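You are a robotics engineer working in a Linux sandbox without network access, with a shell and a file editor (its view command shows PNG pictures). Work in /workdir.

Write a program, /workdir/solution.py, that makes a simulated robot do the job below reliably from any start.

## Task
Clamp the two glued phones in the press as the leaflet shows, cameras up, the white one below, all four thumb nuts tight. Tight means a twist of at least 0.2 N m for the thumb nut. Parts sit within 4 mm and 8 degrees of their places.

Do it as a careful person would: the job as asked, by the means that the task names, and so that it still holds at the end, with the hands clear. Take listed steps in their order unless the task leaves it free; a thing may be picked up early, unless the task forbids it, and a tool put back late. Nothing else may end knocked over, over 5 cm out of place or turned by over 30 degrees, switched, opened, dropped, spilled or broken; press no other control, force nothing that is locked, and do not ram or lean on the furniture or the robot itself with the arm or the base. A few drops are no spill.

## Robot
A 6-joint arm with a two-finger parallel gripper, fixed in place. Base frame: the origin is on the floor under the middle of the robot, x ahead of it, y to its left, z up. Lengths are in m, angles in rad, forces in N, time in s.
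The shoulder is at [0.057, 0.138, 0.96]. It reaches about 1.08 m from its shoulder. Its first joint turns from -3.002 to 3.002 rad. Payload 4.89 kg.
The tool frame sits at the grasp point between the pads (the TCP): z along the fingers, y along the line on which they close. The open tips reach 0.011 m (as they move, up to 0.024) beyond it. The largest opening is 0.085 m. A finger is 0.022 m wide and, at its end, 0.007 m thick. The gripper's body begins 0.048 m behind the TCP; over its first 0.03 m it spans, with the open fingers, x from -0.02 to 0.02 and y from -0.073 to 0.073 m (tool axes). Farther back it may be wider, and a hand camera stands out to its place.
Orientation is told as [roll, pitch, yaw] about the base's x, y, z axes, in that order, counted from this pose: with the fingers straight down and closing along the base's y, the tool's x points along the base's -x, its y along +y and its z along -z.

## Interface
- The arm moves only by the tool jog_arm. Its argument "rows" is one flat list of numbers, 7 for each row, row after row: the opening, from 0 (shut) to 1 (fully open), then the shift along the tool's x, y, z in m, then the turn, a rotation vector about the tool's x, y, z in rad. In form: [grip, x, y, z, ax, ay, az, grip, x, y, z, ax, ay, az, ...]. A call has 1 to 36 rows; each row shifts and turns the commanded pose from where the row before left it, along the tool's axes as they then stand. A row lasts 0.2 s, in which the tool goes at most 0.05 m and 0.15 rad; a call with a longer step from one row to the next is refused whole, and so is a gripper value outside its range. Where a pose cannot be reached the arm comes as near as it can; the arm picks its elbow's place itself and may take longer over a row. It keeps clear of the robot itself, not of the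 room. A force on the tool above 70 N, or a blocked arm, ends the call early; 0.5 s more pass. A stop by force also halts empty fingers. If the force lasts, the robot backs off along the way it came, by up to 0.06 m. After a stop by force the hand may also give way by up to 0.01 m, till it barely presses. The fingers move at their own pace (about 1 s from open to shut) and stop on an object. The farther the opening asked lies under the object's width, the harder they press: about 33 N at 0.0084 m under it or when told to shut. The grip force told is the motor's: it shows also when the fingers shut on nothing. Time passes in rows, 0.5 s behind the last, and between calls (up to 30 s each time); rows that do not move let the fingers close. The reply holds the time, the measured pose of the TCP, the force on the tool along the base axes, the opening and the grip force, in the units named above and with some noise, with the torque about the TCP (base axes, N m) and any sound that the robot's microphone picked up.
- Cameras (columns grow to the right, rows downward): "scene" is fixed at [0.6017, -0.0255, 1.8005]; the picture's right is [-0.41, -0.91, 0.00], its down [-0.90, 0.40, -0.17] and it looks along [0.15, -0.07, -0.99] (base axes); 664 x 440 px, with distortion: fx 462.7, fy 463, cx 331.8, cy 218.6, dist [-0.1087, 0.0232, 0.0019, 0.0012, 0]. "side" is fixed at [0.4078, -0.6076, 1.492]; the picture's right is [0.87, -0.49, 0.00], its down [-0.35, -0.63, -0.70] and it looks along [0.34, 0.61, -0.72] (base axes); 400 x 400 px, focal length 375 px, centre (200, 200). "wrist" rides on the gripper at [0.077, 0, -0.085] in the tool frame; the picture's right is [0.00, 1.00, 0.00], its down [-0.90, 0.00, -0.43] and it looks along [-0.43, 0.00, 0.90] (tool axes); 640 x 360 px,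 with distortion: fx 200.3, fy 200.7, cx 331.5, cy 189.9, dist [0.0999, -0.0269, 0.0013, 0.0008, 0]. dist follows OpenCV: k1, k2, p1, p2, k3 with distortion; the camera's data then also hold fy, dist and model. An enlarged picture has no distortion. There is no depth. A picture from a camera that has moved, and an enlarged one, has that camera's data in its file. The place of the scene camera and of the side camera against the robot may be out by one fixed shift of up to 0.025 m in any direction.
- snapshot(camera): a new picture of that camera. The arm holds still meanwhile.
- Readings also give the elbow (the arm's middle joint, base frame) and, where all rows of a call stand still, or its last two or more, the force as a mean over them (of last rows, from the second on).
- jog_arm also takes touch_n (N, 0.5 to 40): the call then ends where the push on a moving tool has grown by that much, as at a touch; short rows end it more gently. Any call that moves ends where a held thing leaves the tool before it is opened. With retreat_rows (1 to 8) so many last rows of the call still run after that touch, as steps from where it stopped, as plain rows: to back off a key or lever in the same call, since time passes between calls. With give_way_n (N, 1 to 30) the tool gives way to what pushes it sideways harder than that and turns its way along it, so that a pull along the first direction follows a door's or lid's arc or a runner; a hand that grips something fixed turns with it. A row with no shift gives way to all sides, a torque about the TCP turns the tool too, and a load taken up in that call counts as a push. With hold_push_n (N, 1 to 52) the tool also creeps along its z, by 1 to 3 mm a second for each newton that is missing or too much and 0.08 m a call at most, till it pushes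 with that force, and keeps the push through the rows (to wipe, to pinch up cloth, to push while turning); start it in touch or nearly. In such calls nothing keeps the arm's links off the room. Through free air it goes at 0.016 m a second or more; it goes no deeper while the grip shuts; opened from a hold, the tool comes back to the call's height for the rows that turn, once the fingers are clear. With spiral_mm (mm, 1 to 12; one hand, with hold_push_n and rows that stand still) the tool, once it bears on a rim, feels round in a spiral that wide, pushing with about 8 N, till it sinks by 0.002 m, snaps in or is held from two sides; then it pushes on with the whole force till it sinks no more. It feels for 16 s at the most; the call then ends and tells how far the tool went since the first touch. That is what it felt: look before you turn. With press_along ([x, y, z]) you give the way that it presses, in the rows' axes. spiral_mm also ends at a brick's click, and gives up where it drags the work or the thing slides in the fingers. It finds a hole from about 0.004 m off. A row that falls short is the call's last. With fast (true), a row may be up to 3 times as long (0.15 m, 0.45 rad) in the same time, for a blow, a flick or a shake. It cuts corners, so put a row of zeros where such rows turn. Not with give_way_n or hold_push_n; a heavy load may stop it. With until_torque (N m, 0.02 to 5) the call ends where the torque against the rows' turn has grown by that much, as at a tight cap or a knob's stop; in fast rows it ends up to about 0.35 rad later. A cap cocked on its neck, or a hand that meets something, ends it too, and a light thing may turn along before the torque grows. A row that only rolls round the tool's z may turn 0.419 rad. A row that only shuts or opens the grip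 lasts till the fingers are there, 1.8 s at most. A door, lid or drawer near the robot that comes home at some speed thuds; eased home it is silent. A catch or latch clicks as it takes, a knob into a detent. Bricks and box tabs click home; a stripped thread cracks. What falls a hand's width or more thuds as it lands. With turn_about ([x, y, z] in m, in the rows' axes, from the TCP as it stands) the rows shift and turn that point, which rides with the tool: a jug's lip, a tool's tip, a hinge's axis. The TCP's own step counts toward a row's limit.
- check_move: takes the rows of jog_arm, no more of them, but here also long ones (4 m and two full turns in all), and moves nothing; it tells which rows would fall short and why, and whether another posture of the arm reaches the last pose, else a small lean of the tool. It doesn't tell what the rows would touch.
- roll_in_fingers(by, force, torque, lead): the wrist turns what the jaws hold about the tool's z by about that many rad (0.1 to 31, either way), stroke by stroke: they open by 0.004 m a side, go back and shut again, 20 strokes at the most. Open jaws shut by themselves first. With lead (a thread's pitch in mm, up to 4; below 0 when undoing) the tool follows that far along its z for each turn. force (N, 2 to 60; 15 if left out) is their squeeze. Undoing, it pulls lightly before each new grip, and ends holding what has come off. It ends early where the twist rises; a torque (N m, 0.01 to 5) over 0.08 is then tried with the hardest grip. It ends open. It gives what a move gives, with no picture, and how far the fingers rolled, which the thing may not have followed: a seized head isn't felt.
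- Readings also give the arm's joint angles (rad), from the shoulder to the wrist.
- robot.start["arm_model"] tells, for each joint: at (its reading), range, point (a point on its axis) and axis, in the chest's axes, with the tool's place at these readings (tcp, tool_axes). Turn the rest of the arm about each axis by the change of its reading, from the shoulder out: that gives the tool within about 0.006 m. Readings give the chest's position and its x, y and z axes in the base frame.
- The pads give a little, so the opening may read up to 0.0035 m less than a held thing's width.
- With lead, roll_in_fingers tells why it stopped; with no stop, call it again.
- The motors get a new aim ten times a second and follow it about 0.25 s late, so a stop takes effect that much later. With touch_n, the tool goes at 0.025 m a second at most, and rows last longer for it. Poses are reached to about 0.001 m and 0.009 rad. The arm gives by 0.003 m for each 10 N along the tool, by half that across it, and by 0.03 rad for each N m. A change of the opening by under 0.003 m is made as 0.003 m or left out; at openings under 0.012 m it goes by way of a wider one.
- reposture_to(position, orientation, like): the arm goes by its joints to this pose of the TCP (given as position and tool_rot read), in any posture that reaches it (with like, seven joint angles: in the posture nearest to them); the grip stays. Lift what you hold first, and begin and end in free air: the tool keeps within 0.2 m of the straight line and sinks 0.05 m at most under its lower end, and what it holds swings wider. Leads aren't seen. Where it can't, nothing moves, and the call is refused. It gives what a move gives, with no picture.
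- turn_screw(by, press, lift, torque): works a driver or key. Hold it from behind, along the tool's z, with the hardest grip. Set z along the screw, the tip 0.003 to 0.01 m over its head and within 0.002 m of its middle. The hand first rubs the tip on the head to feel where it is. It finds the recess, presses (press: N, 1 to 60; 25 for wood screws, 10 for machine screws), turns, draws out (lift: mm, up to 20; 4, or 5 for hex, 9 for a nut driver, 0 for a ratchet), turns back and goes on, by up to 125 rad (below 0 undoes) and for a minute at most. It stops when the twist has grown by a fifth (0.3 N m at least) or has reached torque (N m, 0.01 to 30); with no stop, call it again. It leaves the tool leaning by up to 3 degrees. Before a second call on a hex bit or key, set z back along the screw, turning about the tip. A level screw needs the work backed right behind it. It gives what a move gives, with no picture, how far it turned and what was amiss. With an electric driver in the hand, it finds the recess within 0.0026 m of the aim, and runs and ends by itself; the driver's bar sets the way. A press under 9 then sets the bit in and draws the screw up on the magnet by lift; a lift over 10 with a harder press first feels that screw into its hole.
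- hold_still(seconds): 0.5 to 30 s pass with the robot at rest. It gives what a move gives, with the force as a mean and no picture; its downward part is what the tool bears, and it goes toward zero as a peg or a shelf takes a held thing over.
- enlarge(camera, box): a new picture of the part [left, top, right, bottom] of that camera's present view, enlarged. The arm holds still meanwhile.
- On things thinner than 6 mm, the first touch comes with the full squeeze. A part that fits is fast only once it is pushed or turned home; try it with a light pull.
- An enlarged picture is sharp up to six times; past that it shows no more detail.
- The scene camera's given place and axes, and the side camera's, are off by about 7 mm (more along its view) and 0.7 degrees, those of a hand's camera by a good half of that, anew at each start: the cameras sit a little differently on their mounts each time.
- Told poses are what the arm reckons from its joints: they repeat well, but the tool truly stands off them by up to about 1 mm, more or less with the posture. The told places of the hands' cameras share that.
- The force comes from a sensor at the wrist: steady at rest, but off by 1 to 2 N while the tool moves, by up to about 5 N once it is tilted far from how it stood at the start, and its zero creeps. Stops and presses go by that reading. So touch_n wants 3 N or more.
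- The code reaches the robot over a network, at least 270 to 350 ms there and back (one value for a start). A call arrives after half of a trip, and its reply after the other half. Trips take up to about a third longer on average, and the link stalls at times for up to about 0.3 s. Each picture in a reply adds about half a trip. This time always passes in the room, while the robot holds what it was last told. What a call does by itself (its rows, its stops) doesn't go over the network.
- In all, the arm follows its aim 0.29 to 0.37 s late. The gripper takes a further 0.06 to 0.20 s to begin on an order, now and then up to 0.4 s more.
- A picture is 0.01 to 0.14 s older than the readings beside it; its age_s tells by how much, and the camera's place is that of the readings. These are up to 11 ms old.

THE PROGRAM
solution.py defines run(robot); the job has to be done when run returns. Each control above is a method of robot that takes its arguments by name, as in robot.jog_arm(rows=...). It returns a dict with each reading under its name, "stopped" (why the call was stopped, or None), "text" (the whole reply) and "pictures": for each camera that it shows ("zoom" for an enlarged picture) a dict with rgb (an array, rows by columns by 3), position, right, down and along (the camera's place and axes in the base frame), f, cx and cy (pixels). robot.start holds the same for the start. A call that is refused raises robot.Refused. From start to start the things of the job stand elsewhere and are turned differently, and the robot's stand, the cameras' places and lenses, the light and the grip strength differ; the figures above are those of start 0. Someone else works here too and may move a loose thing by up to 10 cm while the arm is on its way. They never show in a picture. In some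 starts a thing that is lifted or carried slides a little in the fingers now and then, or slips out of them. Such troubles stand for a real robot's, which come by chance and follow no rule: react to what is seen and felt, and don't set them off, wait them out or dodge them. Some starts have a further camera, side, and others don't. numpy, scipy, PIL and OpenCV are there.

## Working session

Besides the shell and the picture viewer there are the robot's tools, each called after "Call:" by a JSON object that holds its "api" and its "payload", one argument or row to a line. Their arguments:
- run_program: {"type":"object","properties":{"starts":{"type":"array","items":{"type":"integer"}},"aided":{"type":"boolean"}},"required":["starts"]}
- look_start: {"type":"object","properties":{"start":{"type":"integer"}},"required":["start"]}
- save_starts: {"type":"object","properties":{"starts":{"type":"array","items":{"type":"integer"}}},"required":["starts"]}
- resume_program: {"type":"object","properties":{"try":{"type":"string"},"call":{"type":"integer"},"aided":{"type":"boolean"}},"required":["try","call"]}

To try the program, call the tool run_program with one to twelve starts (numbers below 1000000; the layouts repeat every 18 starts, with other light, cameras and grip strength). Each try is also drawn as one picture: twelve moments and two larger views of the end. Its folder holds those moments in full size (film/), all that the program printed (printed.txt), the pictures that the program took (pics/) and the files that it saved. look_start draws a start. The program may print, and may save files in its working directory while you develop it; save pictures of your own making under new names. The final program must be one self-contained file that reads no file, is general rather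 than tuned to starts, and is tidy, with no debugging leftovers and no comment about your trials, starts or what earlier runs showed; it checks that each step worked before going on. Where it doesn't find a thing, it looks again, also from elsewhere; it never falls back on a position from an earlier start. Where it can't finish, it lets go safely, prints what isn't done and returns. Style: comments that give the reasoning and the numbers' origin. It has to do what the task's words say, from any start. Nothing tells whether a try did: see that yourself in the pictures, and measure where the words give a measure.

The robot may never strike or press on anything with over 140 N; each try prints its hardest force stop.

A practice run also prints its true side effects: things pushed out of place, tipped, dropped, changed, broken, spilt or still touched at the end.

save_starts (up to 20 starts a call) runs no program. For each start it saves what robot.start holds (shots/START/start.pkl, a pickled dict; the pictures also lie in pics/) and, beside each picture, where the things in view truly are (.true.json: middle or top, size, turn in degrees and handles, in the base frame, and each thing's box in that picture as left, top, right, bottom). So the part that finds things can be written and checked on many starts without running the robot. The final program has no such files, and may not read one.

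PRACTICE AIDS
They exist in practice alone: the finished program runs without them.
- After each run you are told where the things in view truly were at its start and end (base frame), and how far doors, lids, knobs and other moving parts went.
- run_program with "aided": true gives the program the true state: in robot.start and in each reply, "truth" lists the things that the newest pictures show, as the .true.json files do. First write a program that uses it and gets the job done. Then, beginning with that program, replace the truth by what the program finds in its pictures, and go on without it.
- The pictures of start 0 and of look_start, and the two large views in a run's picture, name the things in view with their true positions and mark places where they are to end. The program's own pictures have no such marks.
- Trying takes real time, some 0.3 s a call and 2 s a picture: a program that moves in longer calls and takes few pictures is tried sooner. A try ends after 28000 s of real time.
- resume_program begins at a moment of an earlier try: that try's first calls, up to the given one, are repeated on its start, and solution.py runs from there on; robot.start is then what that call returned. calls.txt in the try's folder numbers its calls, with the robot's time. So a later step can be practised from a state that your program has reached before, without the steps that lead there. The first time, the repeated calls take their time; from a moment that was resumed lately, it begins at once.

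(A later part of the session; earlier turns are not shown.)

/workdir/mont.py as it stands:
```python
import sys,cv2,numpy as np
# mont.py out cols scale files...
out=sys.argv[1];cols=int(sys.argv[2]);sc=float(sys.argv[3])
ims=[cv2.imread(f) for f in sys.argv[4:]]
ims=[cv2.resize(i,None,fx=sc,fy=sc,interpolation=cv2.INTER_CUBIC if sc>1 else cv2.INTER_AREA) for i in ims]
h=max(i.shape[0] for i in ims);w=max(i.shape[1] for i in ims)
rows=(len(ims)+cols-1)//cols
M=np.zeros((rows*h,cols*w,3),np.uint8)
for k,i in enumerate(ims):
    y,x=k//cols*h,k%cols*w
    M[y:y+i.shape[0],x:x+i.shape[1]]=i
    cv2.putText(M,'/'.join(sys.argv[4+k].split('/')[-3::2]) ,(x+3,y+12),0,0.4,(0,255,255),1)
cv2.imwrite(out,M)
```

Call:
{"api": "run_program", "payload": {
  "starts": [2,3,4,5,6,7,8,9,12,14,16,17],
  "aided": true
}}

```text
start 2: the program ran to its end; ended at 470 s after 270 calls; force stops 0; side effects: none; picture: runs/012_start2/film.png
truly, at the start (base frame, m): silicone pad middle [0.585, 0.188, 0.734], turned -96.0 degrees; glued phone middle [0.586, -0.179, 0.735], turned -91.0 degrees; silicone pad middle [0.677, 0.196, 0.734], turned -86.0 degrees; glued phone middle [0.674, -0.182, 0.735], turned -101.0 degrees; silicone pad middle [0.733, 0.395, 0.734], turned 0.0 degrees; press plate middle [0.797, -0.226, 0.746], turned -112.0 degrees; stop pin middle [0.845, 0.245, 0.761], turned -90.0 degrees; stop pin middle [0.845, 0.205, 0.761], turned -90.0 degrees; buffer sleeve middle [0.764, 0.225, 0.737], turned -153.0 degrees; buffer sleeve middle [0.748, 0.172, 0.737], turned 53.0 degrees; buffer sleeve middle [0.525, 0.059, 0.737], turned -28.0 degrees; buffer sleeve middle [0.643, 0.06, 0.737], turned -16.0 degrees; thumb nut middle [0.618,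 -0.013, 0.737], turned 86.0 degrees; thumb nut middle [0.55, -0.049, 0.737], turned -31.0 degrees; thumb nut middle [0.517, -0.116, 0.737], turned 130.0 degrees; thumb nut middle [0.845, -0.076, 0.737], turned -109.0 degrees
truly, at the end (base frame, m): silicone pad middle [0.746, 0.066, 0.773], turned -113.0 degrees; glued phone middle [0.586, -0.179, 0.735], turned -91.0 degrees; silicone pad middle [0.627, 0.048, 0.744], turned -57.0 degrees; glued phone middle [0.674, -0.182, 0.735], turned -101.0 degrees; silicone pad middle [0.733, 0.395, 0.734], turned 0.0 degrees; press plate middle [0.797, -0.226, 0.746], turned -112.0 degrees; stop pin middle [0.74, -0.05, 0.763], turned -90.0 degrees; stop pin middle [0.738, 0.093, 0.763], turned -80.0 degrees; buffer sleeve middle [0.764, 0.225, 0.737], turned -153.0 degrees; buffer sleeve middle [0.748, 0.172, 0.737], turned 53.0 degrees; buffer sleeve middle [0.525, 0.059, 0.737], turned -28.0 degrees; buffer sleeve middle [0.633, 0.078, 0.737], turned -27.0 degrees; thumb nut middle [0.617, -0.013, 0.737], turned 86.0 degrees; thumb nut middle [0.55, -0.049, 0.737], turned -31.0 degrees; thumb nut middle [0.517, -0.116, 0.737], turned 130.0 degrees; thumb nut middle [0.845, -0.076, 0.737], turned -109.0 degrees
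Not finished: a silicone pad could not be brought to its place

start 3: the program ran to its end; ended at 1227 s after 461 calls; force stops 0; side effects: none; picture: runs/012_start3/film.png
truly, at the start (base frame, m): silicone pad middle [0.62, 0.109, 0.734], turned -77.0 degrees; glued phone middle [0.615, -0.415, 0.735], turned -97.0 degrees; silicone pad middle [0.712, 0.037, 0.734], turned -85.0 degrees; glued phone middle [0.718, -0.392, 0.735], turned -84.0 degrees; silicone pad middle [0.916, 0.161, 0.734], turned -9.0 degrees; press plate middle [0.848, -0.423, 0.746], turned 29.0 degrees; stop pin middle [0.895, 0.045, 0.761], turned -90.0 degrees; stop pin middle [0.895, 0.005, 0.761], turned -90.0 degrees; buffer sleeve middle [0.563, -0.318, 0.737], turned -37.0 degrees; buffer sleeve middle [0.693, -0.068, 0.737], turned -88.0 degrees; buffer sleeve middle [0.824, 0.034, 0.737], turned 28.0 degrees; buffer sleeve middle [0.918, -0.3, 0.737], turned 7.0 degrees; thumb nut middle [0.641, -0.002, 0.737], turned -97.0 degrees; thumb nut middle [0.687, -0.17, 0.737], turned -154.0 degrees; thumb nut middle [0.587, -0.176, 0.737], turned -78.0 degrees; thumb nut middle [0.677, -0.278, 0.737], turned 117.0 degrees
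truly, at the end (base frame, m): silicone pad middle [0.789, -0.18, 0.751], turned -90.0 degrees; glued phone middle [0.79, -0.179, 0.76], turned -90.0 degrees; silicone pad middle [0.79, -0.178, 0.769], turned -90.0 degrees; glued phone middle [0.79, -0.179, 0.778], turned -90.0 degrees; silicone pad middle [0.791, -0.178, 0.787], turned -90.0 degrees; press plate middle [0.79, -0.179, 0.806], turned 90.0 degrees; stop pin middle [0.79, -0.25, 0.763], turned -90.0 degrees; stop pin middle [0.79, -0.109, 0.763], turned -94.0 degrees; buffer sleeve middle [0.823, -0.228, 0.805], turned 66.0 degrees; buffer sleeve middle [0.757, -0.132, 0.805], turned -110.0 degrees; buffer sleeve middle [0.756, -0.228, 0.806], turned 7.0 degrees; thumb nut middle [0.824, -0.228, 0.82], turned -55.0 degrees; thumb nut middle [0.757, -0.132, 0.82], turned 6.0 degrees; thumb nut middle [0.757, -0.228, 0.82], turned -166.0 degrees; thumb nut middle [0.824, -0.132, 0.82], turned 34.0 degrees
done real 2410

start 4: the program ran to its end; ended at 6 s after 3 calls; force stops 0; side effects: none; picture: runs/012_start4/film.png
truly, at the start (base frame, m): silicone pad middle [0.494, -0.423, 0.734], turned 116.0 degrees; glued phone middle [0.231, -0.626, 0.735], turned -131.0 degrees; silicone pad middle [0.61, -0.331, 0.734], turned -108.0 degrees; glued phone middle [0.311, -0.693, 0.735], turned -141.0 degrees; silicone pad middle [0.686, -0.485, 0.734], turned -140.0 degrees; press plate middle [0.35, -0.808, 0.746], turned -123.0 degrees; stop pin middle [0.735, -0.53, 0.761], turned -135.0 degrees; stop pin middle [0.707, -0.559, 0.761], turned -135.0 degrees; buffer sleeve middle [0.395, -0.6, 0.737], turned 58.0 degrees; buffer sleeve middle [0.339, -0.457, 0.737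], turned -126.0 degrees; buffer sleeve middle [0.398, -0.886, 0.737], turned -2.0 degrees; buffer sleeve middle [0.134, -0.684, 0.737], turned -60.0 degrees; thumb nut middle [0.596, -0.465, 0.737], turned 150.0 degrees; thumb nut middle [0.377, -0.538, 0.737], turned -100.0 degrees; thumb nut middle [0.519, -0.756, 0.737], turned 104.0 degrees; thumb nut middle [0.406, -0.487, 0.737], turned -23.0 degrees
truly, at the end (base frame, m): silicone pad middle [0.494, -0.423, 0.734], turned 116.0 degrees; glued phone middle [0.231, -0.626, 0.735], turned -131.0 degrees; silicone pad middle [0.61, -0.331, 0.734], turned -108.0 degrees; glued phone middle [0.311, -0.693, 0.735], turned -141.0 degrees; silicone pad middle [0.686, -0.485, 0.734], turned -140.0 degrees; press plate middle [0.35, -0.808, 0.746], turned -123.0 degrees; stop pin middle [0.735, -0.53, 0.761], turned -135.0 degrees; stop pin middle [0.707, -0.559, 0.761], turned -135.0 degrees; buffer sleeve middle [0.395, -0.6, 0.737], turned 58.0 degrees; buffer sleeve middle [0.339, -0.457, 0.737], turned -126.0 degrees; buffer sleeve middle [0.398, -0.886, 0.737], turned -2.0 degrees; buffer sleeve middle [0.134, -0.684, 0.737], turned -60.0 degrees; thumb nut middle [0.596, -0.465, 0.737], turned 150.0 degrees; thumb nut middle [0.377, -0.538, 0.737], turned -100.0 degrees; thumb nut middle [0.519, -0.756, 0.737], turned 104.0 degrees; thumb nut middle [0.406, -0.487, 0.737], turned -23.0 degrees
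Not finished: the arm did not get through (out of reach)

start 5: the program ran to its end; ended at 1015 s after 388 calls; force stops 0; side effects: none; picture: runs/012_start5/film.png
truly, at the start (base frame, m): silicone pad middle [0.612, 0.097, 0.734], turned -108.0 degrees; glued phone middle [0.599, -0.304, 0.735], turned -65.0 degrees; silicone pad middle [0.722, 0.075, 0.734], turned -84.0 degrees; glued phone middle [0.705, -0.337, 0.735], turned -89.0 degrees; silicone pad middle [0.831, 0.099, 0.734], turned -90.0 degrees; press plate middle [0.848, -0.341, 0.746], turned -98.0 degrees; stop pin middle [0.895, 0.095, 0.761], turned -90.0 degrees; stop pin middle [0.895, 0.055, 0.761], turned -90.0 degrees; buffer sleeve middle [0.755, 0.219, 0.737], turned -90.0 degrees; buffer sleeve middle [0.888, -0.161, 0.737], turned -121.0 degrees; buffer sleeve middle [0.669, -0.177, 0.737], turned -10.0 degrees; buffer sleeve middle [0.694, -0.223, 0.737], turned 11.0 degrees; thumb nut middle [0.699, -0.136, 0.737], turned -88.0 degrees; thumb nut middle [0.647, -0.063, 0.737], turned -124.0 degrees; thumb nut middle [0.587, -0.142, 0.737], turned 40.0 degrees; thumb nut middle [0.901, -0.219, 0.737], turned 28.0 degrees
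truly, at the end (base frame, m): silicone pad middle [0.791, -0.13, 0.751], turned -90.0 degrees; glued phone middle [0.791, -0.128, 0.76], turned -90.0 degrees; silicone pad middle [0.79, -0.129, 0.769], turned -90.0 degrees; glued phone middle [0.791, -0.13, 0.778], turned -90.0 degrees; silicone pad middle [0.791, -0.129, 0.786], turned -90.0 degrees; press plate middle [0.79, -0.129, 0.806], turned -91.0 degrees; stop pin middle [0.79, -0.2, 0.763], turned -90.0 degrees; stop pin middle [0.79, -0.059, 0.763], turned -100.0 degrees; buffer sleeve middle [0.756, -0.177, 0.805], turned -138.0 degrees; buffer sleeve middle [0.824, -0.177, 0.805], turned -12.0 degrees; buffer sleeve middle [0.756, -0.081, 0.805], turned 20.0 degrees; thumb nut middle [0.823, -0.082, 0.82], turned -132.0 degrees; thumb nut middle [0.756, -0.082, 0.82], turned 11.0 degrees; thumb nut middle [0.824, -0.178, 0.82], turned 91.0 degrees; thumb nut middle [0.757, -0.178, 0.82], turned 82.0 degrees
done real 2114

start 6: the program ran to its end; ended at 35 s after 17 calls; force stops 0; side effects: wg base is still touched; picture: runs/012_start6/film.png
truly, at the start (base frame, m): silicone pad middle [0.556, 0.214, 0.734], turned -57.0 degrees; glued phone middle [0.563, -0.27, 0.735], turned -55.0 degrees; silicone pad middle [0.717, 0.283, 0.734], turned 4.0 degrees; glued phone middle [0.68, -0.205, 0.735], turned -95.0 degrees; silicone pad middle [0.973, 0.25, 0.734], turned 100.0 degrees; press plate middle [0.804, -0.232, 0.746], turned -116.0 degrees; stop pin middle [0.845, 0.195, 0.761], turned -90.0 degrees; stop pin middle [0.845, 0.155, 0.761], turned -90.0 degrees; buffer sleeve middle [0.689, 0.145, 0.737], turned 19.0 degrees; buffer sleeve middle [0.764,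 0.091, 0.737], turned 145.0 degrees; buffer sleeve middle [0.567, -0.076, 0.737], turned -54.0 degrees; buffer sleeve middle [0.652, -0.339, 0.737], turned 96.0 degrees; thumb nut middle [0.57, 0.014, 0.737], turned 131.0 degrees; thumb nut middle [0.644, 0.097, 0.737], turned -134.0 degrees; thumb nut middle [0.664, 0.199, 0.737], turned -98.0 degrees; thumb nut middle [0.614, -0.094, 0.737], turned 164.0 degrees
truly, at the end (base frame, m): silicone pad middle [0.556, 0.214, 0.734], turned -57.0 degrees; glued phone middle [0.563, -0.27, 0.735], turned -55.0 degrees; silicone pad middle [0.717, 0.283, 0.734], turned 4.0 degrees; glued phone middle [0.68, -0.205, 0.735], turned -95.0 degrees; silicone pad middle [0.973, 0.25, 0.734], turned 100.0 degrees; press plate middle [0.804, -0.232, 0.746], turned -116.0 degrees; stop pin middle [0.845, 0.195, 0.761], turned -90.0 degrees; stop pin middle [0.845, 0.155, 0.761], turned -90.0 degrees; buffer sleeve middle [0.689, 0.145, 0.737], turned 19.0 degrees; buffer sleeve middle [0.764, 0.091, 0.737], turned 145.0 degrees; buffer sleeve middle [0.567, -0.076, 0.737], turned -54.0 degrees; buffer sleeve middle [0.652, -0.339, 0.737], turned 96.0 degrees; thumb nut middle [0.57, 0.014, 0.737], turned 131.0 degrees; thumb nut middle [0.644, 0.097, 0.737], turned -134.0 degrees; thumb nut middle [0.664, 0.199, 0.737], turned -98.0 degrees; thumb nut middle [0.614, -0.094, 0.737], turned 164.0 degrees
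Not finished: the press is not where it was seen

start 7: the program ran to its end; ended at 291 s after 162 calls; force stops 0; side effects: none; picture: runs/012_start7/film.png
truly, at the start (base frame, m): silicone pad middle [0.649, 0.269, 0.734], turned -91.0 degrees; glued phone middle [0.61, -0.251, 0.735], turned -2.0 degrees; silicone pad middle [0.728, 0.267, 0.734], turned -87.0 degrees; glued phone middle [0.73, -0.164, 0.735], turned -93.0 degrees; silicone pad middle [0.811, 0.265, 0.734], turned -84.0 degrees; press plate middle [0.85, -0.239, 0.746], turned -1.0 degrees; stop pin middle [0.895, 0.245, 0.761], turned -90.0 degrees; stop pin middle [0.895, 0.205, 0.761], turned -90.0 degrees; buffer sleeve middle [0.894, -0.016, 0.737], turned -78.0 degrees; buffer sleeve middle [0.655, -0.083, 0.737], turned 18.0 degrees; buffer sleeve middle [0.894, 0.152, 0.737], turned -69.0 degrees; buffer sleeve middle [0.559, -0.166, 0.737], turned -90.0 degrees; thumb nut middle [0.665, 0.02, 0.737], turned 23.0 degrees; thumb nut middle [0.799, 0.15, 0.737], turned -44.0 degrees; thumb nut middle [0.591, -0.074, 0.737], turned -164.0 degrees; thumb nut middle [0.825, -0.12, 0.737], turned -145.0 degrees
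truly, at the end (base frame, m): silicone pad middle [0.791, 0.02, 0.752], turned -90.0 degrees; glued phone middle [0.79, 0.021, 0.761], turned -90.0 degrees; silicone pad middle [0.791, 0.02, 0.77], turned -90.0 degrees; glued phone middle [0.791, 0.018, 0.779], turned -90.0 degrees; silicone pad middle [0.798, 0.02, 0.806], turned -89.0 degrees; press plate middle [0.85, -0.239, 0.746], turned -1.0 degrees; stop pin middle [0.79, -0.051, 0.763], turned -90.0 degrees; stop pin middle [0.79, 0.09, 0.763], turned -90.0 degrees; buffer sleeve middle [0.894, -0.016, 0.737], turned -78.0 degrees; buffer sleeve middle [0.655, -0.083, 0.737], turned 18.0 degrees; buffer sleeve middle [0.894, 0.152, 0.737], turned -69.0 degrees; buffer sleeve middle [0.559, -0.166, 0.737], turned -90.0 degrees; thumb nut middle [0.665, 0.02, 0.737], turned 23.0 degrees; thumb nut middle [0.799, 0.15, 0.737], turned -44.0 degrees; thumb nut middle [0.591, -0.074, 0.737], turned -164.0 degrees; thumb nut middle [0.825, -0.12, 0.737], turned -145.0 degrees
Not finished: no silicone pad is to be found

start 8: the program ran to its end; ended at 172 s after 95 calls; force stops 0; side effects: none; picture: runs/012_start8/film.png
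truly, at the start (base frame, m): silicone pad middle [0.663, 0.301, 0.734], turned -50.0 degrees; glued phone middle [0.514, -0.233, 0.735], turned -107.0 degrees; silicone pad middle [0.868, 0.296, 0.734], turned 72.0 degrees; glued phone middle [0.622, -0.235, 0.735], turned -91.0 degrees; silicone pad middle [0.565, 0.061, 0.734], turned 81.0 degrees; press plate middle [0.743, -0.224, 0.746], turned -120.0 degrees; stop pin middle [0.795, 0.195, 0.761], turned -90.0 degrees; stop pin middle [0.795, 0.155, 0.761], turned -90.0 degrees; buffer sleeve middle [0.656, 0.117, 0.737], turned -95.0 degrees; buffer sleeve middle [0.594, -0.126, 0.737], turned -100.0 degrees; buffer sleeve middle [0.762, 0.086, 0.737], turned 96.0 degrees; buffer sleeve middle [0.704, -0.343, 0.737], turned 134.0 degrees; thumb nut middle [0.674, 0.169, 0.737], turned -145.0 degrees; thumb nut middle [0.489, 0.135, 0.737], turned 14.0 degrees; thumb nut middle [0.492, -0.078, 0.737], turned 26.0 degrees; thumb nut middle [0.58, -0.071, 0.737], turned -76.0 degrees
truly, at the end (base frame, m): silicone pad middle [0.663, 0.301, 0.734], turned -50.0 degrees; glued phone middle [0.514, -0.233, 0.735], turned -107.0 degrees; silicone pad middle [0.868, 0.296, 0.734], turned 72.0 degrees; glued phone middle [0.622, -0.235, 0.735], turned -91.0 degrees; silicone pad middle [0.565, 0.061, 0.734], turned 81.0 degrees; press plate middle [0.743, -0.224, 0.746], turned -120.0 degrees; stop pin middle [0.69, 0.04, 0.763], turned -90.0 degrees; stop pin middle [0.69, 0.074, 0.746], turned -113.0 degrees; buffer sleeve middle [0.656, 0.117, 0.737], turned -95.0 degrees; buffer sleeve middle [0.594, -0.126, 0.737], turned -100.0 degrees; buffer sleeve middle [0.762, 0.086, 0.737], turned 96.0 degrees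; buffer sleeve middle [0.704, -0.343, 0.737], turned 134.0 degrees; thumb nut middle [0.674, 0.169, 0.737], turned -145.0 degrees; thumb nut middle [0.489, 0.135, 0.737], turned 14.0 degrees; thumb nut middle [0.492, -0.078, 0.737], turned 26.0 degrees; thumb nut middle [0.58, -0.071, 0.737], turned -76.0 degrees
Not finished: no stop pin is to be found

start 9: the program ran to its end; ended at 859 s after 418 calls; force stops 0; side effects: none; picture: runs/012_start9/film.png
truly, at the start (base frame, m): silicone pad middle [0.626, 0.199, 0.734], turned -172.0 degrees; glued phone middle [0.592, -0.373, 0.735], turned -87.0 degrees; silicone pad middle [0.67, 0.075, 0.734], turned -88.0 degrees; glued phone middle [0.688, -0.321, 0.735], turned -87.0 degrees; silicone pad middle [0.767, 0.062, 0.734], turned -98.0 degrees; press plate middle [0.803, -0.332, 0.746], turned -2.0 degrees; stop pin middle [0.845, 0.095, 0.761], turned -90.0 degrees; stop pin middle [0.845, 0.055, 0.761], turned -90.0 degrees; buffer sleeve middle [0.545, 0.018, 0.737], turned 30.0 degrees; buffer sleeve middle [0.555, -0.05, 0.737], turned 89.0 degrees; buffer sleeve middle [0.596, 0.013, 0.737], turned -163.0 degrees; buffer sleeve middle [0.608, 0.124, 0.737], turned -112.0 degrees; thumb nut middle [0.596, -0.173, 0.737], turned -25.0 degrees; thumb nut middle [0.592, -0.255, 0.737], turned 22.0 degrees; thumb nut middle [0.616, -0.077, 0.737], turned 52.0 degrees; thumb nut middle [0.523, -0.101, 0.737], turned 122.0 degrees
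truly, at the end (base frame, m): silicone pad middle [0.741, -0.129, 0.752], turned 90.0 degrees; glued phone middle [0.74, -0.129, 0.76], turned -90.0 degrees; silicone pad middle [0.741, -0.129, 0.769], turned -90.0 degrees; glued phone middle [0.741, -0.129, 0.778], turned -90.0 degrees; silicone pad middle [0.741, -0.13, 0.787], turned -90.0 degrees; press plate middle [0.74, -0.13, 0.807], turned 89.0 degrees; stop pin middle [0.741, -0.2, 0.763], turned -90.0 degrees; stop pin middle [0.74, -0.06, 0.763], turned -90.0 degrees; buffer sleeve middle [0.773, -0.178, 0.806], turned 21.0 degrees; buffer sleeve middle [0.707, -0.082, 0.806], turned 87.0 degrees; buffer sleeve middle [0.774, -0.083, 0.806], turned -158.0 degrees; buffer sleeve middle [0.707, -0.178, 0.806], turned -143.0 degrees; thumb nut middle [0.774, -0.082, 0.82], turned 127.0 degrees; thumb nut middle [0.592, -0.255, 0.737], turned 22.0 degrees; thumb nut middle [0.707, -0.082, 0.82], turned -54.0 degrees; thumb nut middle [0.774, -0.178, 0.82], turned -152.0 degrees
Not finished: a thumb nut could not be brought to its place

start 12: the program ran to its end; ended at 286 s after 165 calls; force stops 1, the hardest at 74 N; side effects: wg pad1 is still touched; wg leaflet is still touched; picture: runs/012_start12/film.png
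truly, at the start (base frame, m): silicone pad middle [0.611, 0.253, 0.734], turned 115.0 degrees; glued phone middle [0.581, -0.206, 0.735], turned -84.0 degrees; silicone pad middle [0.979, 0.219, 0.734], turned -21.0 degrees; glued phone middle [0.667, -0.304, 0.735], turned -93.0 degrees; silicone pad middle [0.736, 0.201, 0.734], turned 79.0 degrees; press plate middle [0.787, -0.305, 0.746], turned -104.0 degrees; stop pin middle [0.845, 0.145, 0.761], turned -90.0 degrees; stop pin middle [0.845, 0.105, 0.761], turned -90.0 degrees; buffer sleeve middle [0.591, -0.084, 0.737], turned -85.0 degrees; buffer sleeve middle [0.645, -0.104, 0.737], turned -56.0 degrees; buffer sleeve middle [0.592, 0.042, 0.737], turned -25.0 degrees; buffer sleeve middle [0.837, -0.139, 0.737], turned 165.0 degrees; thumb nut middle [0.651, 0.131, 0.737], turned 3.0 degrees; thumb nut middle [0.785, 0.094, 0.737], turned 75.0 degrees; thumb nut middle [0.69, 0.063, 0.737], turned 29.0 degrees; thumb nut middle [0.522, -0.342, 0.737], turned 44.0 degrees
truly, at the end (base frame, m): silicone pad middle [0.741, -0.079, 0.752], turned 90.0 degrees; glued phone middle [0.741, -0.08, 0.761], turned -90.0 degrees; silicone pad middle [0.62, -0.229, 0.769], turned -90.0 degrees; glued phone middle [0.741, -0.082, 0.779], turned -90.0 degrees; silicone pad middle [0.741, -0.08, 0.77], turned 90.0 degrees; press plate middle [0.787, -0.305, 0.746], turned -104.0 degrees; stop pin middle [0.744, -0.152, 0.763], turned -87.0 degrees; stop pin middle [0.74, -0.01, 0.763], turned -90.0 degrees; buffer sleeve middle [0.591, -0.084, 0.737], turned -85.0 degrees; buffer sleeve middle [0.645, -0.104, 0.737], turned -56.0 degrees; buffer sleeve middle [0.592, 0.042, 0.737], turned -25.0 degrees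; buffer sleeve middle [0.837, -0.139, 0.737], turned 165.0 degrees; thumb nut middle [0.651, 0.131, 0.737], turned 3.0 degrees; thumb nut middle [0.785, 0.094, 0.737], turned 75.0 degrees; thumb nut middle [0.69, 0.063, 0.737], turned 29.0 degrees; thumb nut middle [0.522, -0.342, 0.737], turned 44.0 degrees
Not finished: the arm did not get through (stopped in row 2: the force on the tool passed its limit at 74 N (the readings are from after the stop); the commanded pose is now the measured one)

start 14: the program crashed; ended at 458 s after 248 calls; force stops 0; side effects: none; picture: runs/012_start14/film.png
truly, at the start (base frame, m): silicone pad middle [0.692, 0.066, 0.734], turned -95.0 degrees; glued phone middle [0.662, -0.303, 0.735], turned 126.0 degrees; silicone pad middle [0.82, 0.052, 0.734], turned -91.0 degrees; glued phone middle [0.768, -0.321, 0.735], turned -89.0 degrees; silicone pad middle [0.907, 0.214, 0.734], turned -169.0 degrees; press plate middle [0.874, -0.376, 0.746], turned -85.0 degrees; stop pin middle [0.945, 0.095, 0.761], turned -90.0 degrees; stop pin middle [0.945, 0.055, 0.761], turned -90.0 degrees; buffer sleeve middle [0.933, -0.142, 0.737], turned 60.0 degrees; buffer sleeve middle [0.614, -0.037, 0.737], turned 114.0 degrees; buffer sleeve middle [0.777, 0.192, 0.737], turned 24.0 degrees; buffer sleeve middle [0.966, -0.429, 0.737], turned 106.0 degrees; thumb nut middle [0.693, -0.066, 0.737], turned -81.0 degrees; thumb nut middle [0.739, -0.191, 0.737], turned -133.0 degrees; thumb nut middle [0.689, -0.125, 0.737], turned -125.0 degrees; thumb nut middle [0.685, -0.182, 0.737], turned 113.0 degrees
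truly, at the end (base frame, m): silicone pad middle [0.841, -0.13, 0.752], turned -90.0 degrees; glued phone middle [0.841, -0.13, 0.761], turned -90.0 degrees; silicone pad middle [0.841, -0.129, 0.77], turned -90.0 degrees; glued phone middle [0.841, -0.129, 0.779], turned -90.0 degrees; silicone pad middle [0.841, -0.13, 0.788], turned 90.0 degrees; press plate middle [0.841, -0.13, 0.808], turned -90.0 degrees; stop pin middle [0.84, -0.2, 0.763], turned -74.0 degrees; stop pin middle [0.84, -0.06, 0.763], turned -100.0 degrees; buffer sleeve middle [0.874, -0.082, 0.807], turned 60.0 degrees; buffer sleeve middle [0.807, -0.082, 0.807], turned 102.0 degrees; buffer sleeve middle [0.874, -0.178, 0.807], turned -8.0 degrees; buffer sleeve middle [0.966, -0.429, 0.737], turned 106.0 degrees; thumb nut middle [0.693, -0.066, 0.737], turned -81.0 degrees; thumb nut middle [0.739, -0.191, 0.737], turned -133.0 degrees; thumb nut middle [0.689, -0.125, 0.737], turned -125.0 degrees; thumb nut middle [0.685, -0.182, 0.737], turned 113.0 degrees
Traceback (most recent call last):
  File "solution.py", line 1410, in run
    job.assemble()
    ~~~~~~~~~~~~^^
  File "solution.py", line 1088, in assemble
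    self.mount(SLEEVE, self.press @ flat(*stud, height))
    ~~~~~~~~~~^^^^^^^^^^^^^^^^^^^^^^^^^^^^^^^^^^^^^^^^^^
  File "solution.py", line 1100, in mount
    if (self.fetch(kind) and self.install(kind, seat)
        ~~~~~~~~~~^^^^^^
  File "solution.py", line 1152, in fetch
    self.travel(self.overlook(part, self.plan_grasp(part)))
                                    ~~~~~~~~~~~~~~~^^^^^^
  File "solution.py", line 1118, in plan_grasp
    return self.best_pose(grasps(part), part.kind.width, but=part)
           ~~~~~~~~~~~~~~^^^^^^^^^^^^^^^^^^^^^^^^^^^^^^^^^^^^^^^^^
  File "solution.py", line 924, in best_pose
    log("  pose of", len(poses), "cost %.1f gap %.1f beyond %.0f" % (costs.min(), gaps[np.argmin(costs), :-1].min() / MM, beyond[np.argmin(costs)] / MM), "yaw/lean", *[np.round(np.array(a) / DEG) for a in yaw_and_lean(poses[np.argmin(costs)])], "spare %.3f j6 %.2f" % self.arm.posture(poses[np.argmin(costs)])[::2])  #DBG
                                                                                  ~~~~~~~~~~~~~~~~~~~~~~~~~~~~~~~^^
ValueError: zero-size array to reduction operation minimum which has no identity

start 16: the program ran to its end; ended at 1039 s after 401 calls; force stops 0; side effects: none; picture: runs/012_start16/film.png
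truly, at the start (base frame, m): silicone pad middle [0.619, 0.184, 0.734], turned -90.0 degrees; glued phone middle [0.631, -0.368, 0.735], turned -107.0 degrees; silicone pad middle [0.669, 0.029, 0.734], turned 91.0 degrees; glued phone middle [0.728, -0.359, 0.735], turned -86.0 degrees; silicone pad middle [0.963, 0.195, 0.734], turned 94.0 degrees; press plate middle [0.83, -0.383, 0.746], turned -91.0 degrees; stop pin middle [0.895, 0.095, 0.761], turned -90.0 degrees; stop pin middle [0.895, 0.055, 0.761], turned -90.0 degrees; buffer sleeve middle [0.603, 0.074, 0.737], turned -42.0 degrees; buffer sleeve middle [0.677, -0.23, 0.737], turned -118.0 degrees; buffer sleeve middle [0.669, -0.068, 0.737], turned 116.0 degrees; buffer sleeve middle [0.631, -0.069, 0.737], turned -94.0 degrees; thumb nut middle [0.889, -0.116, 0.737], turned 104.0 degrees; thumb nut middle [0.7, -0.133, 0.737], turned -111.0 degrees; thumb nut middle [0.691, -0.186, 0.737], turned -174.0 degrees; thumb nut middle [0.62, -0.169, 0.737], turned 117.0 degrees
truly, at the end (base frame, m): silicone pad middle [0.788, -0.131, 0.751], turned -91.0 degrees; glued phone middle [0.789, -0.132, 0.76], turned -91.0 degrees; silicone pad middle [0.79, -0.131, 0.769], turned 90.0 degrees; glued phone middle [0.789, -0.131, 0.778], turned -91.0 degrees; silicone pad middle [0.788, -0.13, 0.787], turned 89.0 degrees; press plate middle [0.79, -0.131, 0.807], turned -91.0 degrees; stop pin middle [0.788, -0.201, 0.763], turned -90.0 degrees; stop pin middle [0.79, -0.061, 0.763], turned -100.0 degrees; buffer sleeve middle [0.822, -0.179, 0.806], turned -68.0 degrees; buffer sleeve middle [0.755, -0.178, 0.806], turned -110.0 degrees; buffer sleeve middle [0.823, -0.082, 0.805], turned 114.0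 degrees; buffer sleeve middle [0.756, -0.082, 0.806], turned -79.0 degrees; thumb nut middle [0.755, -0.178, 0.82], turned 54.0 degrees; thumb nut middle [0.756, -0.083, 0.82], turned 33.0 degrees; thumb nut middle [0.823, -0.083, 0.82], turned 115.0 degrees; thumb nut middle [0.822, -0.179, 0.82], turned -100.0 degrees
done real 1974

start 17: the program ran to its end; ended at 958 s after 376 calls; force stops 0; side effects: none; picture: runs/012_start17/film.png
truly, at the start (base frame, m): silicone pad middle [0.638, 0.241, 0.734], turned -85.0 degrees; glued phone middle [0.634, -0.232, 0.735], turned -77.0 degrees; silicone pad middle [0.731, 0.226, 0.734], turned 102.0 degrees; glued phone middle [0.733, -0.167, 0.735], turned -83.0 degrees; silicone pad middle [0.831, 0.206, 0.734], turned -89.0 degrees; press plate middle [0.861, -0.217, 0.746], turned -119.0 degrees; stop pin middle [0.895, 0.245, 0.761], turned -90.0 degrees; stop pin middle [0.895, 0.205, 0.761], turned -90.0 degrees; buffer sleeve middle [0.909, 0.079, 0.737], turned 144.0 degrees; buffer sleeve middle [0.593, -0.072, 0.737], turned 118.0 degrees; buffer sleeve middle [0.599, 0.125, 0.737], turned -165.0 degrees; buffer sleeve middle [0.87, -0.089, 0.737], turned -82.0 degrees; thumb nut middle [0.676, 0.04, 0.737], turned -109.0 degrees; thumb nut middle [0.672, 0.122, 0.737], turned 110.0 degrees; thumb nut middle [0.563, 0.295, 0.737], turned 38.0 degrees; thumb nut middle [0.669, -0.065, 0.737], turned -175.0 degrees
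truly, at the end (base frame, m): silicone pad middle [0.79, 0.02, 0.751], turned -90.0 degrees; glued phone middle [0.791, 0.021, 0.76], turned -90.0 degrees; silicone pad middle [0.791, 0.021, 0.769], turned 90.0 degrees; glued phone middle [0.791, 0.022, 0.778], turned -90.0 degrees; silicone pad middle [0.791, 0.021, 0.787], turned -90.0 degrees; press plate middle [0.791, 0.021, 0.806], turned -90.0 degrees; stop pin middle [0.791, -0.05, 0.763], turned -90.0 degrees; stop pin middle [0.79, 0.091, 0.763], turned -100.0 degrees; buffer sleeve middle [0.757, -0.027, 0.806], turned 127.0 degrees; buffer sleeve middle [0.824, -0.027, 0.805], turned 127.0 degrees; buffer sleeve middle [0.757, 0.069, 0.806], turned -168.0 degrees; buffer sleeve middle [0.823, 0.068, 0.805], turned -73.0 degrees; thumb nut middle [0.824, 0.068, 0.82], turned -100.0 degrees; thumb nut middle [0.757, -0.028, 0.82], turned -110.0 degrees; thumb nut middle [0.824, -0.028, 0.82], turned 16.0 degrees; thumb nut middle [0.757, 0.068, 0.82], turned 12.0 degrees
done real 2035
```

```bash
cd /workdir
for s in 2 3 5 7 8 9 12 14 16 17; do echo "--- $s"; grep -B4 -A7 -E "LOST" runs/012_start$s/log.txt | grep -v "pose of" | cut -c1-230; done
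```

```text
--- 2
 117.8 sight silicone pad 1.0 [-0.3  0.3  0.3] [0. 0. 0.] s012
 123.9 gripped 0.0544 [-0.5 -0.2 22.7] [ 1.000e-01 -1.799e+02 -0.000e+00] [-0.9, 0.0, 2.8]
 128.9 go stopped: stopped in row 8: the held thing left the tool; the commanded pose is now the measured one 0.0456
 128.9 LOST silicone pad 0.0456 [ -1.9  -2.2 147.6] [179.9  -0.5  -0.3] stopped in row 8: the held thing left the tool; the commanded pose is now the measured one
 133.8 seated? 0.08 [-1.   1.2 -0.3] [ 0.   0.  -2.1] s013
 138.3 seated? 0.0 [0. 0. 0.] [0. 0. 0.] s015
 145.1 seated? 0.06 [-1.1  1.2  1.3] [0.  0.  1.5] s017
 150.4 truth [('silicone pad', [0.746, 0.062, 0.774], -108.0, 60), ('silicone pad', [0.677, 0.196, 0.734], -86.0, 0), ('silicone pad', [0.733, 0.395, 0.734], 0.0, 0)]
 150.4 === mount silicone pad real 232
 152.2   stock silicone pad 0.96 [-374.   -6.] 0.0
 152.2   stock press plate 0.84 [246.  57.] 0.0
--
 402.6 settle [ 0.18  0.39 -0.35]
 405.4 insert short 50.1 stopped in row 10: the force on the tool changed by as much as was asked; the commanded pose now lies on the row's line, as far along as the tool got [-0.6, -0.4, 0.6] 0.0548
 409.2 go stopped: stopped in row 5: the held thing left the tool; the commanded pose is now the measured one 0.0456
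 409.2 LOST silicone pad 0.0456 [-112.5 -106.6  147.5] [ 1.8e+02 -1.0e-01  4.0e-01] stopped in row 5: the held thing left the tool; the commanded pose is now the measured one
 414.4 seated? 0.09 [-1.2  0.5  0.6] [ 0.   0.  -3.1] s043
 418.9 seated? 0.1 [-1.2 -1.9 -1.7] [0.  0.  4.5] s045
 425.6 seated? 0.07 [-1.1 -0.4 -0.9] [0.  0.  2.7] s047
 430.8 truth [('silicone pad', [0.746, 0.066, 0.773], -113.0, 54), ('silicone pad', [0.627, 0.048, 0.744], -57.0, 21), ('silicone pad', [0.733, 0.395, 0.734], 0.0, 0)]
 430.8 === mount silicone pad real 624
 432.5   stock silicone pad 0.96 [-374.   -6.] 0.0
 432.5   stock press plate 0.83 [246.  57.] 0.0
--- 3
 512.2 stroke 6 short -1.0 [ 0.3 -0.2] [0.5, -0.2, -0.1] [0.03, 0.08, 0.02] 0.0171  j6 2.90
 523.1 stroke 7 short -2.1 [ 0.5 -0.6] [-0.5, 0.0, 1.7] [0.05, 0.05, 0.03] 0.0171  j6 2.89
 533.7 stroke 8 short -3.9 [-0.4 -0.5] [0.5, 0.4, -0.6] [-0.03, 0.08, 0.03] 0.0171  j6 2.90
 544.3 stroke 9 short -5.2 [ 0.2 -0.4] [0.8, -0.6, -0.6] [0.09, 0.13, 0.02] 0.0176  j6 2.90
 551.0 LOST thumb nut 0.0176 [ 48.4  33.7 103.6] [-163.   -76.2   -0.2] None
 558.8 seated? 0.2 [-0.  -2.1 -3.1] [0. 0. 0.] s046
 563.2 seated? 0.26 [ 2.  -0.3 -4.1] [0. 0. 0.] s048
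 569.9 seated? 0.21 [-2.1 -1.3 -2.6] [0. 0. 0.] s050
 575.8 truth [('thumb nut', [0.641, -0.002, 0.737], -97.0, 0), ('thumb nut', [0.687, -0.17, 0.737], -154.0, 0), ('thumb nut', [0.86, -0.328, 0.737], -34.0, 0), ('thumb nut', [0.677, -0.278, 0.737], 117.0, 0)]
 575.8 === mount thumb nut real 852
 577.5   stock thumb nut 0.61 [ -10. -103.] 0.0
 577.5   stock thumb nut 0.58 [-178. -149.] 0.0
--- 5
--- 7
 261.1 held silicone pad 0.99 [ 0.2  0.6 -0.4] [ 0. -0. -0.]
 261.1   steady 0.99 [ 0.1  0.5 -0.1] [ 0.  -0.2 -0. ] s026
 263.9 LOST silicone pad 0.0464 [  0.5   1.  119.7] [179.8   0.    0.6] stopped in row 4: the held thing left the tool; the commanded pose is now the measured one
 270.3 seated? 0.42 [-7.  -4.7  3.7] [ 0.   0.  -0.2] s027
 274.9 seated? 0.46 [ 1.2  2.  -1.9] [ 0.   0.  -0.1] s029
 281.7 seated? 0.61 [ 1.4  2.1 -2.8] [0.  0.  0.9] s031
 287.4 truth [('silicone pad', [0.791, 0.02, 0.752], -90.0, 0), ('silicone pad', [0.791, 0.02, 0.77], -90.0, 0), ('silicone pad', [0.798, 0.02, 0.806], -89.0, 45)]
 287.4 === mount silicone pad real 450
 289.1   stock press plate 0.76 [259.  60.] 0.0
 289.1   stock buffer sleeve 0.67 [ 184. -229.] 0.0
--- 8
 102.5 held stop pin 0.76 [-0.3 -0.1  0.5] [-0.2 -1.3 -0. ]
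 102.5   steady 0.67 [ 0.3 -0.1  0. ] [-0.  -0.1  0. ] s010
 104.6 LOST stop pin 0.0 [-69.1   0.   89.7] [-114.3 -136.3   -3.3] stopped in row 4: the held thing left the tool; the commanded pose is now the measured one
 113.6 seated? 0.04 [-0.1  1.4  1.7] [0. 0. 0.] s011
 117.9 seated? 0.35 [-2.3  0.3  0.3] [0. 0. 0.] s013
 124.5 seated? 0.05 [ 0.9 -0.2  1.5] [0. 0. 0.] s015
 129.6 truth [('stop pin', [0.795, 0.195, 0.761], -90.0, 0), ('stop pin', [0.691, 0.074, 0.746], -113.0, 117)]
 129.6 === mount stop pin real 201
 131.3   stock silicone pad 0.93 [-333.  -27.] 0.0
 131.3   stock buffer sleeve 0.8 [-117.   72.] 0.0
--- 9
 626.3 sight thumb nut 0.86 [ 0.2  0.1 -0.1] [0. 0. 0.] s050
 632.5 gripped 0.0249 [-0.3 -0.2 27.3] [-60.9 169.3   0.2] [-0.2, 0.4, -0.5]
 634.4 go stopped: stopped in row 5: the held thing left the tool; the commanded pose is now the measured one 0.0168
 634.4 LOST thumb nut 0.0168 [  43.1 -144.7  137.9] [-162.6   76.9    0. ] stopped in row 5: the held thing left the tool; the commanded pose is now the measured one
 640.6 seated? 0.21 [-0.  -2.3 -2.4] [0. 0. 0.] s051
 644.9 seated? 0.19 [ 2.1  0.1 -3.5] [0. 0. 0.] s053
 651.5 seated? 0.26 [-2.1 -1.  -2.1] [0. 0. 0.] s055
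 657.1 truth [('thumb nut', [0.596, -0.173, 0.737], -28.0, 0), ('thumb nut', [0.592, -0.255, 0.737], 22.0, 0), ('thumb nut', [0.707, -0.082, 0.82], -55.0, 0), ('thumb nut', [0.774, -0.178, 0.82], -152.0, 0)]
 657.1 === mount thumb nut real 1229
 658.9   stock thumb nut 0.64 [50. 59.] 0.0
 658.9   stock thumb nut 0.63 [  44. -144.] 0.0
--- 12
--- 14
--- 16
--- 17
```

```bash
cd /workdir && echo "--- 4"; cat runs/012_start4/log.txt runs/012_start4/gaps.txt; echo "--- 6"; cat runs/012_start6/log.txt; tail -5 runs/012_start6/gaps.txt; echo "--- 3"; grep -A40 "mount thumb nut" runs/012_start3/log.txt | head -22 | cut -c1-200; echo "--- 9"; tail -45 runs/012_start9/log.txt | grep -v stock | cut -c1-160; echo "--- 12"; tail -18 runs/012_start12/log.txt | cut -c1-200
```

```text
--- 4
3.6 [ 72.68 109.52   0.4 ] [  -4.5    3.  -397. ] False [0.1, 0.2, 0.2]
4.8 [ 72.73 109.71   0.4 ] [  -3.5    2.8 -399. ] False [0.1, 0.2, 0.0]
5.9 [ 72.7  109.62   0.4 ] [  -3.5    2.8 -399. ] False [0.3, 0.3, 0.1]
--- 6
   7.7 first sight 0.54
  13.1 calib 0.94 [ 2.8 -1.9 -3.9] [0.  0.  0.1] s001
  17.2 calib 0.96 [ 1.3  0.6 -3.4] [0. 0. 0.] s002
  19.8 calib 0.97 [ 1.1  0.5 -3.8] [0. 0. 0.] s003
  23.9 calib 0.91 [ 3.6  2.2 -3.2] [0.  0.  0.1] s004
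23.9 [-0.61  0.29  0.67] [ 7.  -1.  -1.4] False [-0.3, 0.4, 0.0]
26.8 [-0.23  0.4   0.88] [ 2.9 -3.7 -2. ] False [-0.1, 0.4, -0.2]
28.2 [ 0.39 -0.51 -0.26] [-7.   2.  -2.4] False [-0.1, 0.4, -0.5]
30.1 [ 0.19  0.09 -0.06] [-2.   1.  -3.4] False [-0.4, -0.2, 0.2]
34.9 [ 0.09  0.49 -0.16] [-2.   1.  -3.4] False [-0.1, 0.2, 1.2]
--- 3
 420.2 === mount thumb nut real 605
 420.2   pose of 623 cost 0.0 gap 65.9 beyond -213 yaw/lean 0.0 [0. 0. 0.] spare 0.376 j6 -0.56
 423.1 sight thumb nut 0.79 [ 0.1 -1.4 -0. ] [0. 0. 0.] s043
 423.1   pose of 625 cost 0.0 gap 65.9 beyond -215 yaw/lean 0.0 [0. 0. 0.] spare 0.376 j6 -0.57
 426.2 sight thumb nut 0.85 [-0.5  0.3 -0.1] [0. 0. 0.] s044
 432.0 gripped 0.0263 [-0.1 -0.2 26.9] [  -0.6 -179.8   -0.3] [0.4, 0.1, 0.8]
 434.2   pose of 34 cost -3.4 gap 4.0 beyond -17 yaw/lean 139.0 [ 0. -0.  0.] spare 0.120 j6 -2.89
 439.1 held thumb nut 0.91 [-1.  -0.3  0.7] [-0.  -0.4 -0. ]
 439.1   steady 0.88 [-0.4 -0.3  0. ] [-0.  0. -0.] s045
 439.1   pose of 34 cost -3.7 gap 3.7 beyond -17 yaw/lean 139.0 [ 0. -0.  0.] spare 0.119 j6 -2.89
 441.5 settle [-0.07  0.02  0.6 ]
 443.6 nut sunk 1.1 stopped in row 6: the force on the tool changed by as much as was asked; the commanded pose now lies on the row's line, as far along as the tool got [0.3, 0.0, 1.4]
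 447.6 stroke 0 short 9.4 [ 0.2 -0.1] [0.3, 0.3, 3.1] [0.03, -0.01, 0.03] 0.0252  j6 2.90
 459.3 stroke 1 short 6.6 [ 0.4 -0.5] [0.1, -0.1, 0.2] [0.02, 0.02, 0.02] 0.0168  j6 2.90
 469.9 stroke 2 short 5.3 [ 0.2 -0.4] [0.2, -0.1, 0.1] [0.02, 0.04, 0.02] 0.0168  j6 2.90
 480.4 stroke 3 short 4.0 [ 0.4 -0.2] [0.4, -0.2, 0.1] [0.04, 0.09, 0.01] 0.0168  j6 2.90
 491.0 stroke 4 short 2.1 [ 0.3 -0.4] [0.8, -0.2, -0.3] [0.05, 0.12, 0.03] 0.0168  j6 2.90
 501.6 stroke 5 short 0.6 [ 0.5 -0.4] [0.0, 0.1, -0.3] [0.0, 0.02, 0.02] 0.0171  j6 2.90
 512.2 stroke 6 short -1.0 [ 0.3 -0.2] [0.5, -0.2, -0.1] [0.03, 0.08, 0.02] 0.0171  j6 2.90
 523.1 stroke 7 short -2.1 [ 0.5 -0.6] [-0.5, 0.0, 1.7] [0.05, 0.05, 0.03] 0.0171  j6 2.89
 533.7 stroke 8 short -3.9 [-0.4 -0.5] [0.5, 0.4, -0.6] [-0.03, 0.08, 0.03] 0.0171  j6 2.90
 544.3 stroke 9 short -5.2 [ 0.2 -0.4] [0.8, -0.6, -0.6] [0.09, 0.13, 0.02] 0.0176  j6 2.90
--- 9
 681.4 held thumb nut 0.89 [-0.7 -0.5  0.7] [-0.  -0.6  0. ]
 681.4   steady 0.87 [-0.1 -0.5  0. ] [ 0.  0. -0.] s059
 681.4   pose of 33 cost -3.0 gap 3.5 beyond -16 yaw/lean 140.0 [ 0. -0.  0.] spare 0.198 j6 -2.75
 683.9 settle [ 0.21 -0.55 -0.41]
 686.6 settle [-0.09  0.45 -0.11]
 689.5 settle [ 0.08 -0.29  0.19]
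 691.7 nut sunk 3.0 stopped in row 6: the force on the tool changed by as much as was asked; the commanded pose now lies on the row's line, as far along as the 
 695.6 stroke 0 short 6.3 [ 0.3 -0.3] [-2.0, 3.0, 0.4] [0.16, 0.04, 0.02] 0.0249  j6 2.90
 707.2 stroke 1 short 5.5 [ 0.2 -0.4] [-0.1, -0.1, -0.2] [-0.05, -0.04, 0.05] 0.0267  j6 2.90
 717.8 stroke 2 short 3.7 [ 0.2 -0.5] [0.1, 0.0, -0.3] [-0.04, 0.02, 0.03] 0.0261  j6 2.90
 728.9 stroke 3 short 2.5 [ 0.3 -0.6] [-0.3, 0.2, -0.3] [-0.05, -0.04, 0.04] 0.0249  j6 2.90
 739.6 stroke 4 short 1.4 [ 0.1 -0.3] [0.1, 0.3, 2.4] [-0.06, 0.0, 0.04] 0.0267  j6 2.90
 750.4 stroke 5 short -0.5 [ 0.  -0.4] [0.1, 0.1, 0.1] [-0.02, -0.08, 0.04] 0.0261  j6 2.90
 759.9 stroke 6 short -1.3 [-0.4  0. ] [-0.2, -0.8, 0.2] [-0.06, -0.03, -0.08] 0.0249 stopped in row 9: the torque grew by the amount as j6 0.24
 762.9 === mount thumb nut real 1494
 762.9   pose of 595 cost inf gap -7.6 beyond -66 yaw/lean 0.0 [  0. -45.   0.] spare 0.314 j6 -0.40
 765.6 sight thumb nut 0.24 [ 6.5 -1.1  0. ] [0. 0. 0.] s060
 765.6 === mount thumb nut real 1499
 770.7   pose of 595 cost inf gap -7.6 beyond -66 yaw/lean 0.0 [  0. -45.   0.] spare 0.314 j6 -0.40
 778.5 sight thumb nut 0.25 [ 6.3 -3.1  0. ] [0. 0. 0.] s061
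 778.5 === mount thumb nut real 1515
 783.7   pose of 595 cost inf gap -7.6 beyond -66 yaw/lean 0.0 [  0. -45.   0.] spare 0.314 j6 -0.40
 791.7 sight thumb nut 0.25 [ 6.4 -2.3  0. ] [0. 0. 0.] s062
 791.7 === mount thumb nut real 1532
 796.8   pose of 611 cost inf gap -10.3 beyond -66 yaw/lean 0.0 [  0. -45.   0.] spare 0.334 j6 -0.27
 804.9 sight thumb nut 0.14 [-3.5 -1.5 -0. ] [0. 0. 0.] s063
 804.9 === mount thumb nut real 1549
 810.2   pose of 611 cost inf gap -10.2 beyond -66 yaw/lean 0.0 [  0. -45.   0.] spare 0.335 j6 -0.27
 818.2 sight thumb nut 0.18 [-2.4 -3.1 -0. ] [0. 0. 0.] s064
 818.2 === mount thumb nut real 1567
 823.5   pose of 595 cost inf gap -7.6 beyond -66 yaw/lean 0.0 [  0. -45.   0.] spare 0.314 j6 -0.40
 831.4 sight thumb nut 0.28 [ 5.3 -1.1  0. ] [0. 0. 0.] s065
 831.4 === mount thumb nut real 1585
 836.6   pose of 611 cost inf gap -10.2 beyond -66 yaw/lean 0.0 [  0. -45.   0.] spare 0.335 j6 -0.27
 844.7 sight thumb nut 0.18 [-2.3 -3.2 -0. ] [0. 0. 0.] s066
 844.7 === mount thumb nut real 1602
 850.0   pose of 611 cost inf gap -10.2 beyond -66 yaw/lean 0.0 [  0. -45.   0.] spare 0.334 j6 -0.27
 858.1 sight thumb nut 0.15 [-3.2 -2.5 -0. ] [0. 0. 0.] s067
--- 12
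 259.1 settle [-0.    0.12  0.34]
 260.5 insert short 43.6 stopped in row 3: the force on the tool changed by as much as was asked; the commanded pose now lies on the row's line, as far along as the tool got [1.0, -0.2, 4.4] 0.0547
 260.5   pose of 2 cost 9.2 gap 2.7 beyond -65 yaw/lean -90.0 [ -0. -12.   0.] spare 0.244 j6 1.35
 263.1 held silicone pad 0.97 [ 0.  -0.  -0.1] [ 0.  -0.6  0. ]
 263.1   steady 0.97 [-0.  -0.1 -0. ] [ 0.  -0.6  0. ] s027
 263.1   pose of 2 cost 8.8 gap 2.7 beyond -65 yaw/lean -90.0 [ -0. -11.   0.] spare 0.244 j6 1.35
 265.5 settle [-0.22  1.03  3.1 ]
 268.2 settle [-0.02  0.38 -0.45]
 269.5 insert short 44.1 stopped in row 3: the force on the tool changed by as much as was asked; the commanded pose now lies on the row's line, as far along as the tool got [0.6, -0.4, 4.9] 0.0547
 269.5   pose of 2 cost 8.8 gap 2.7 beyond -65 yaw/lean -90.0 [ -0. -11.   0.] spare 0.244 j6 1.35
 272.2 held silicone pad 0.97 [ 0.   0.  -0.2] [-0.  -0.7 -0. ]
 272.2   steady 0.97 [ 0.   0.  -0.1] [ 0.  -0.6 -0. ] s028
 272.2   pose of 2 cost 8.3 gap 2.8 beyond -65 yaw/lean -90.0 [ -0. -11.   0.] spare 0.244 j6 1.35
 274.6 settle [0.43 0.26 2.46]
 277.3 settle [0.33 0.09 0.54]
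 278.7 insert short 43.6 stopped in row 3: the force on the tool changed by as much as was asked; the commanded pose now lies on the row's line, as far along as the tool got [-0.1, -0.1, 5.6] 0.0547
 280.2   pose of 24 cost -7.9 gap 23.5 beyond -145 yaw/lean -90.0 [ -0. -11.   0.] spare 0.354 j6 1.04
 286.1 go stopped: stopped in row 2: the force on the tool passed its limit at 74 N (the readings are from after the stop); the commanded pose is now the measured one 0.0547cat: runs/012_start4/log.txt: No such file or directory
```

```bash
cd /workdir && python3 mont.py /tmp/m.png 3 0.8 runs/012_start2/s014*.jpg runs/012_start2/s016*.jpg runs/012_start2/s044*.jpg runs/012_start7/s027*.jpg runs/012_start7/s029*.jpg runs/012_start7/s031*.jpg runs/012_start8/s011*.jpg runs/012_start8/s013*.jpg runs/012_start8/s015*.jpg
```

```text
(no output)
```

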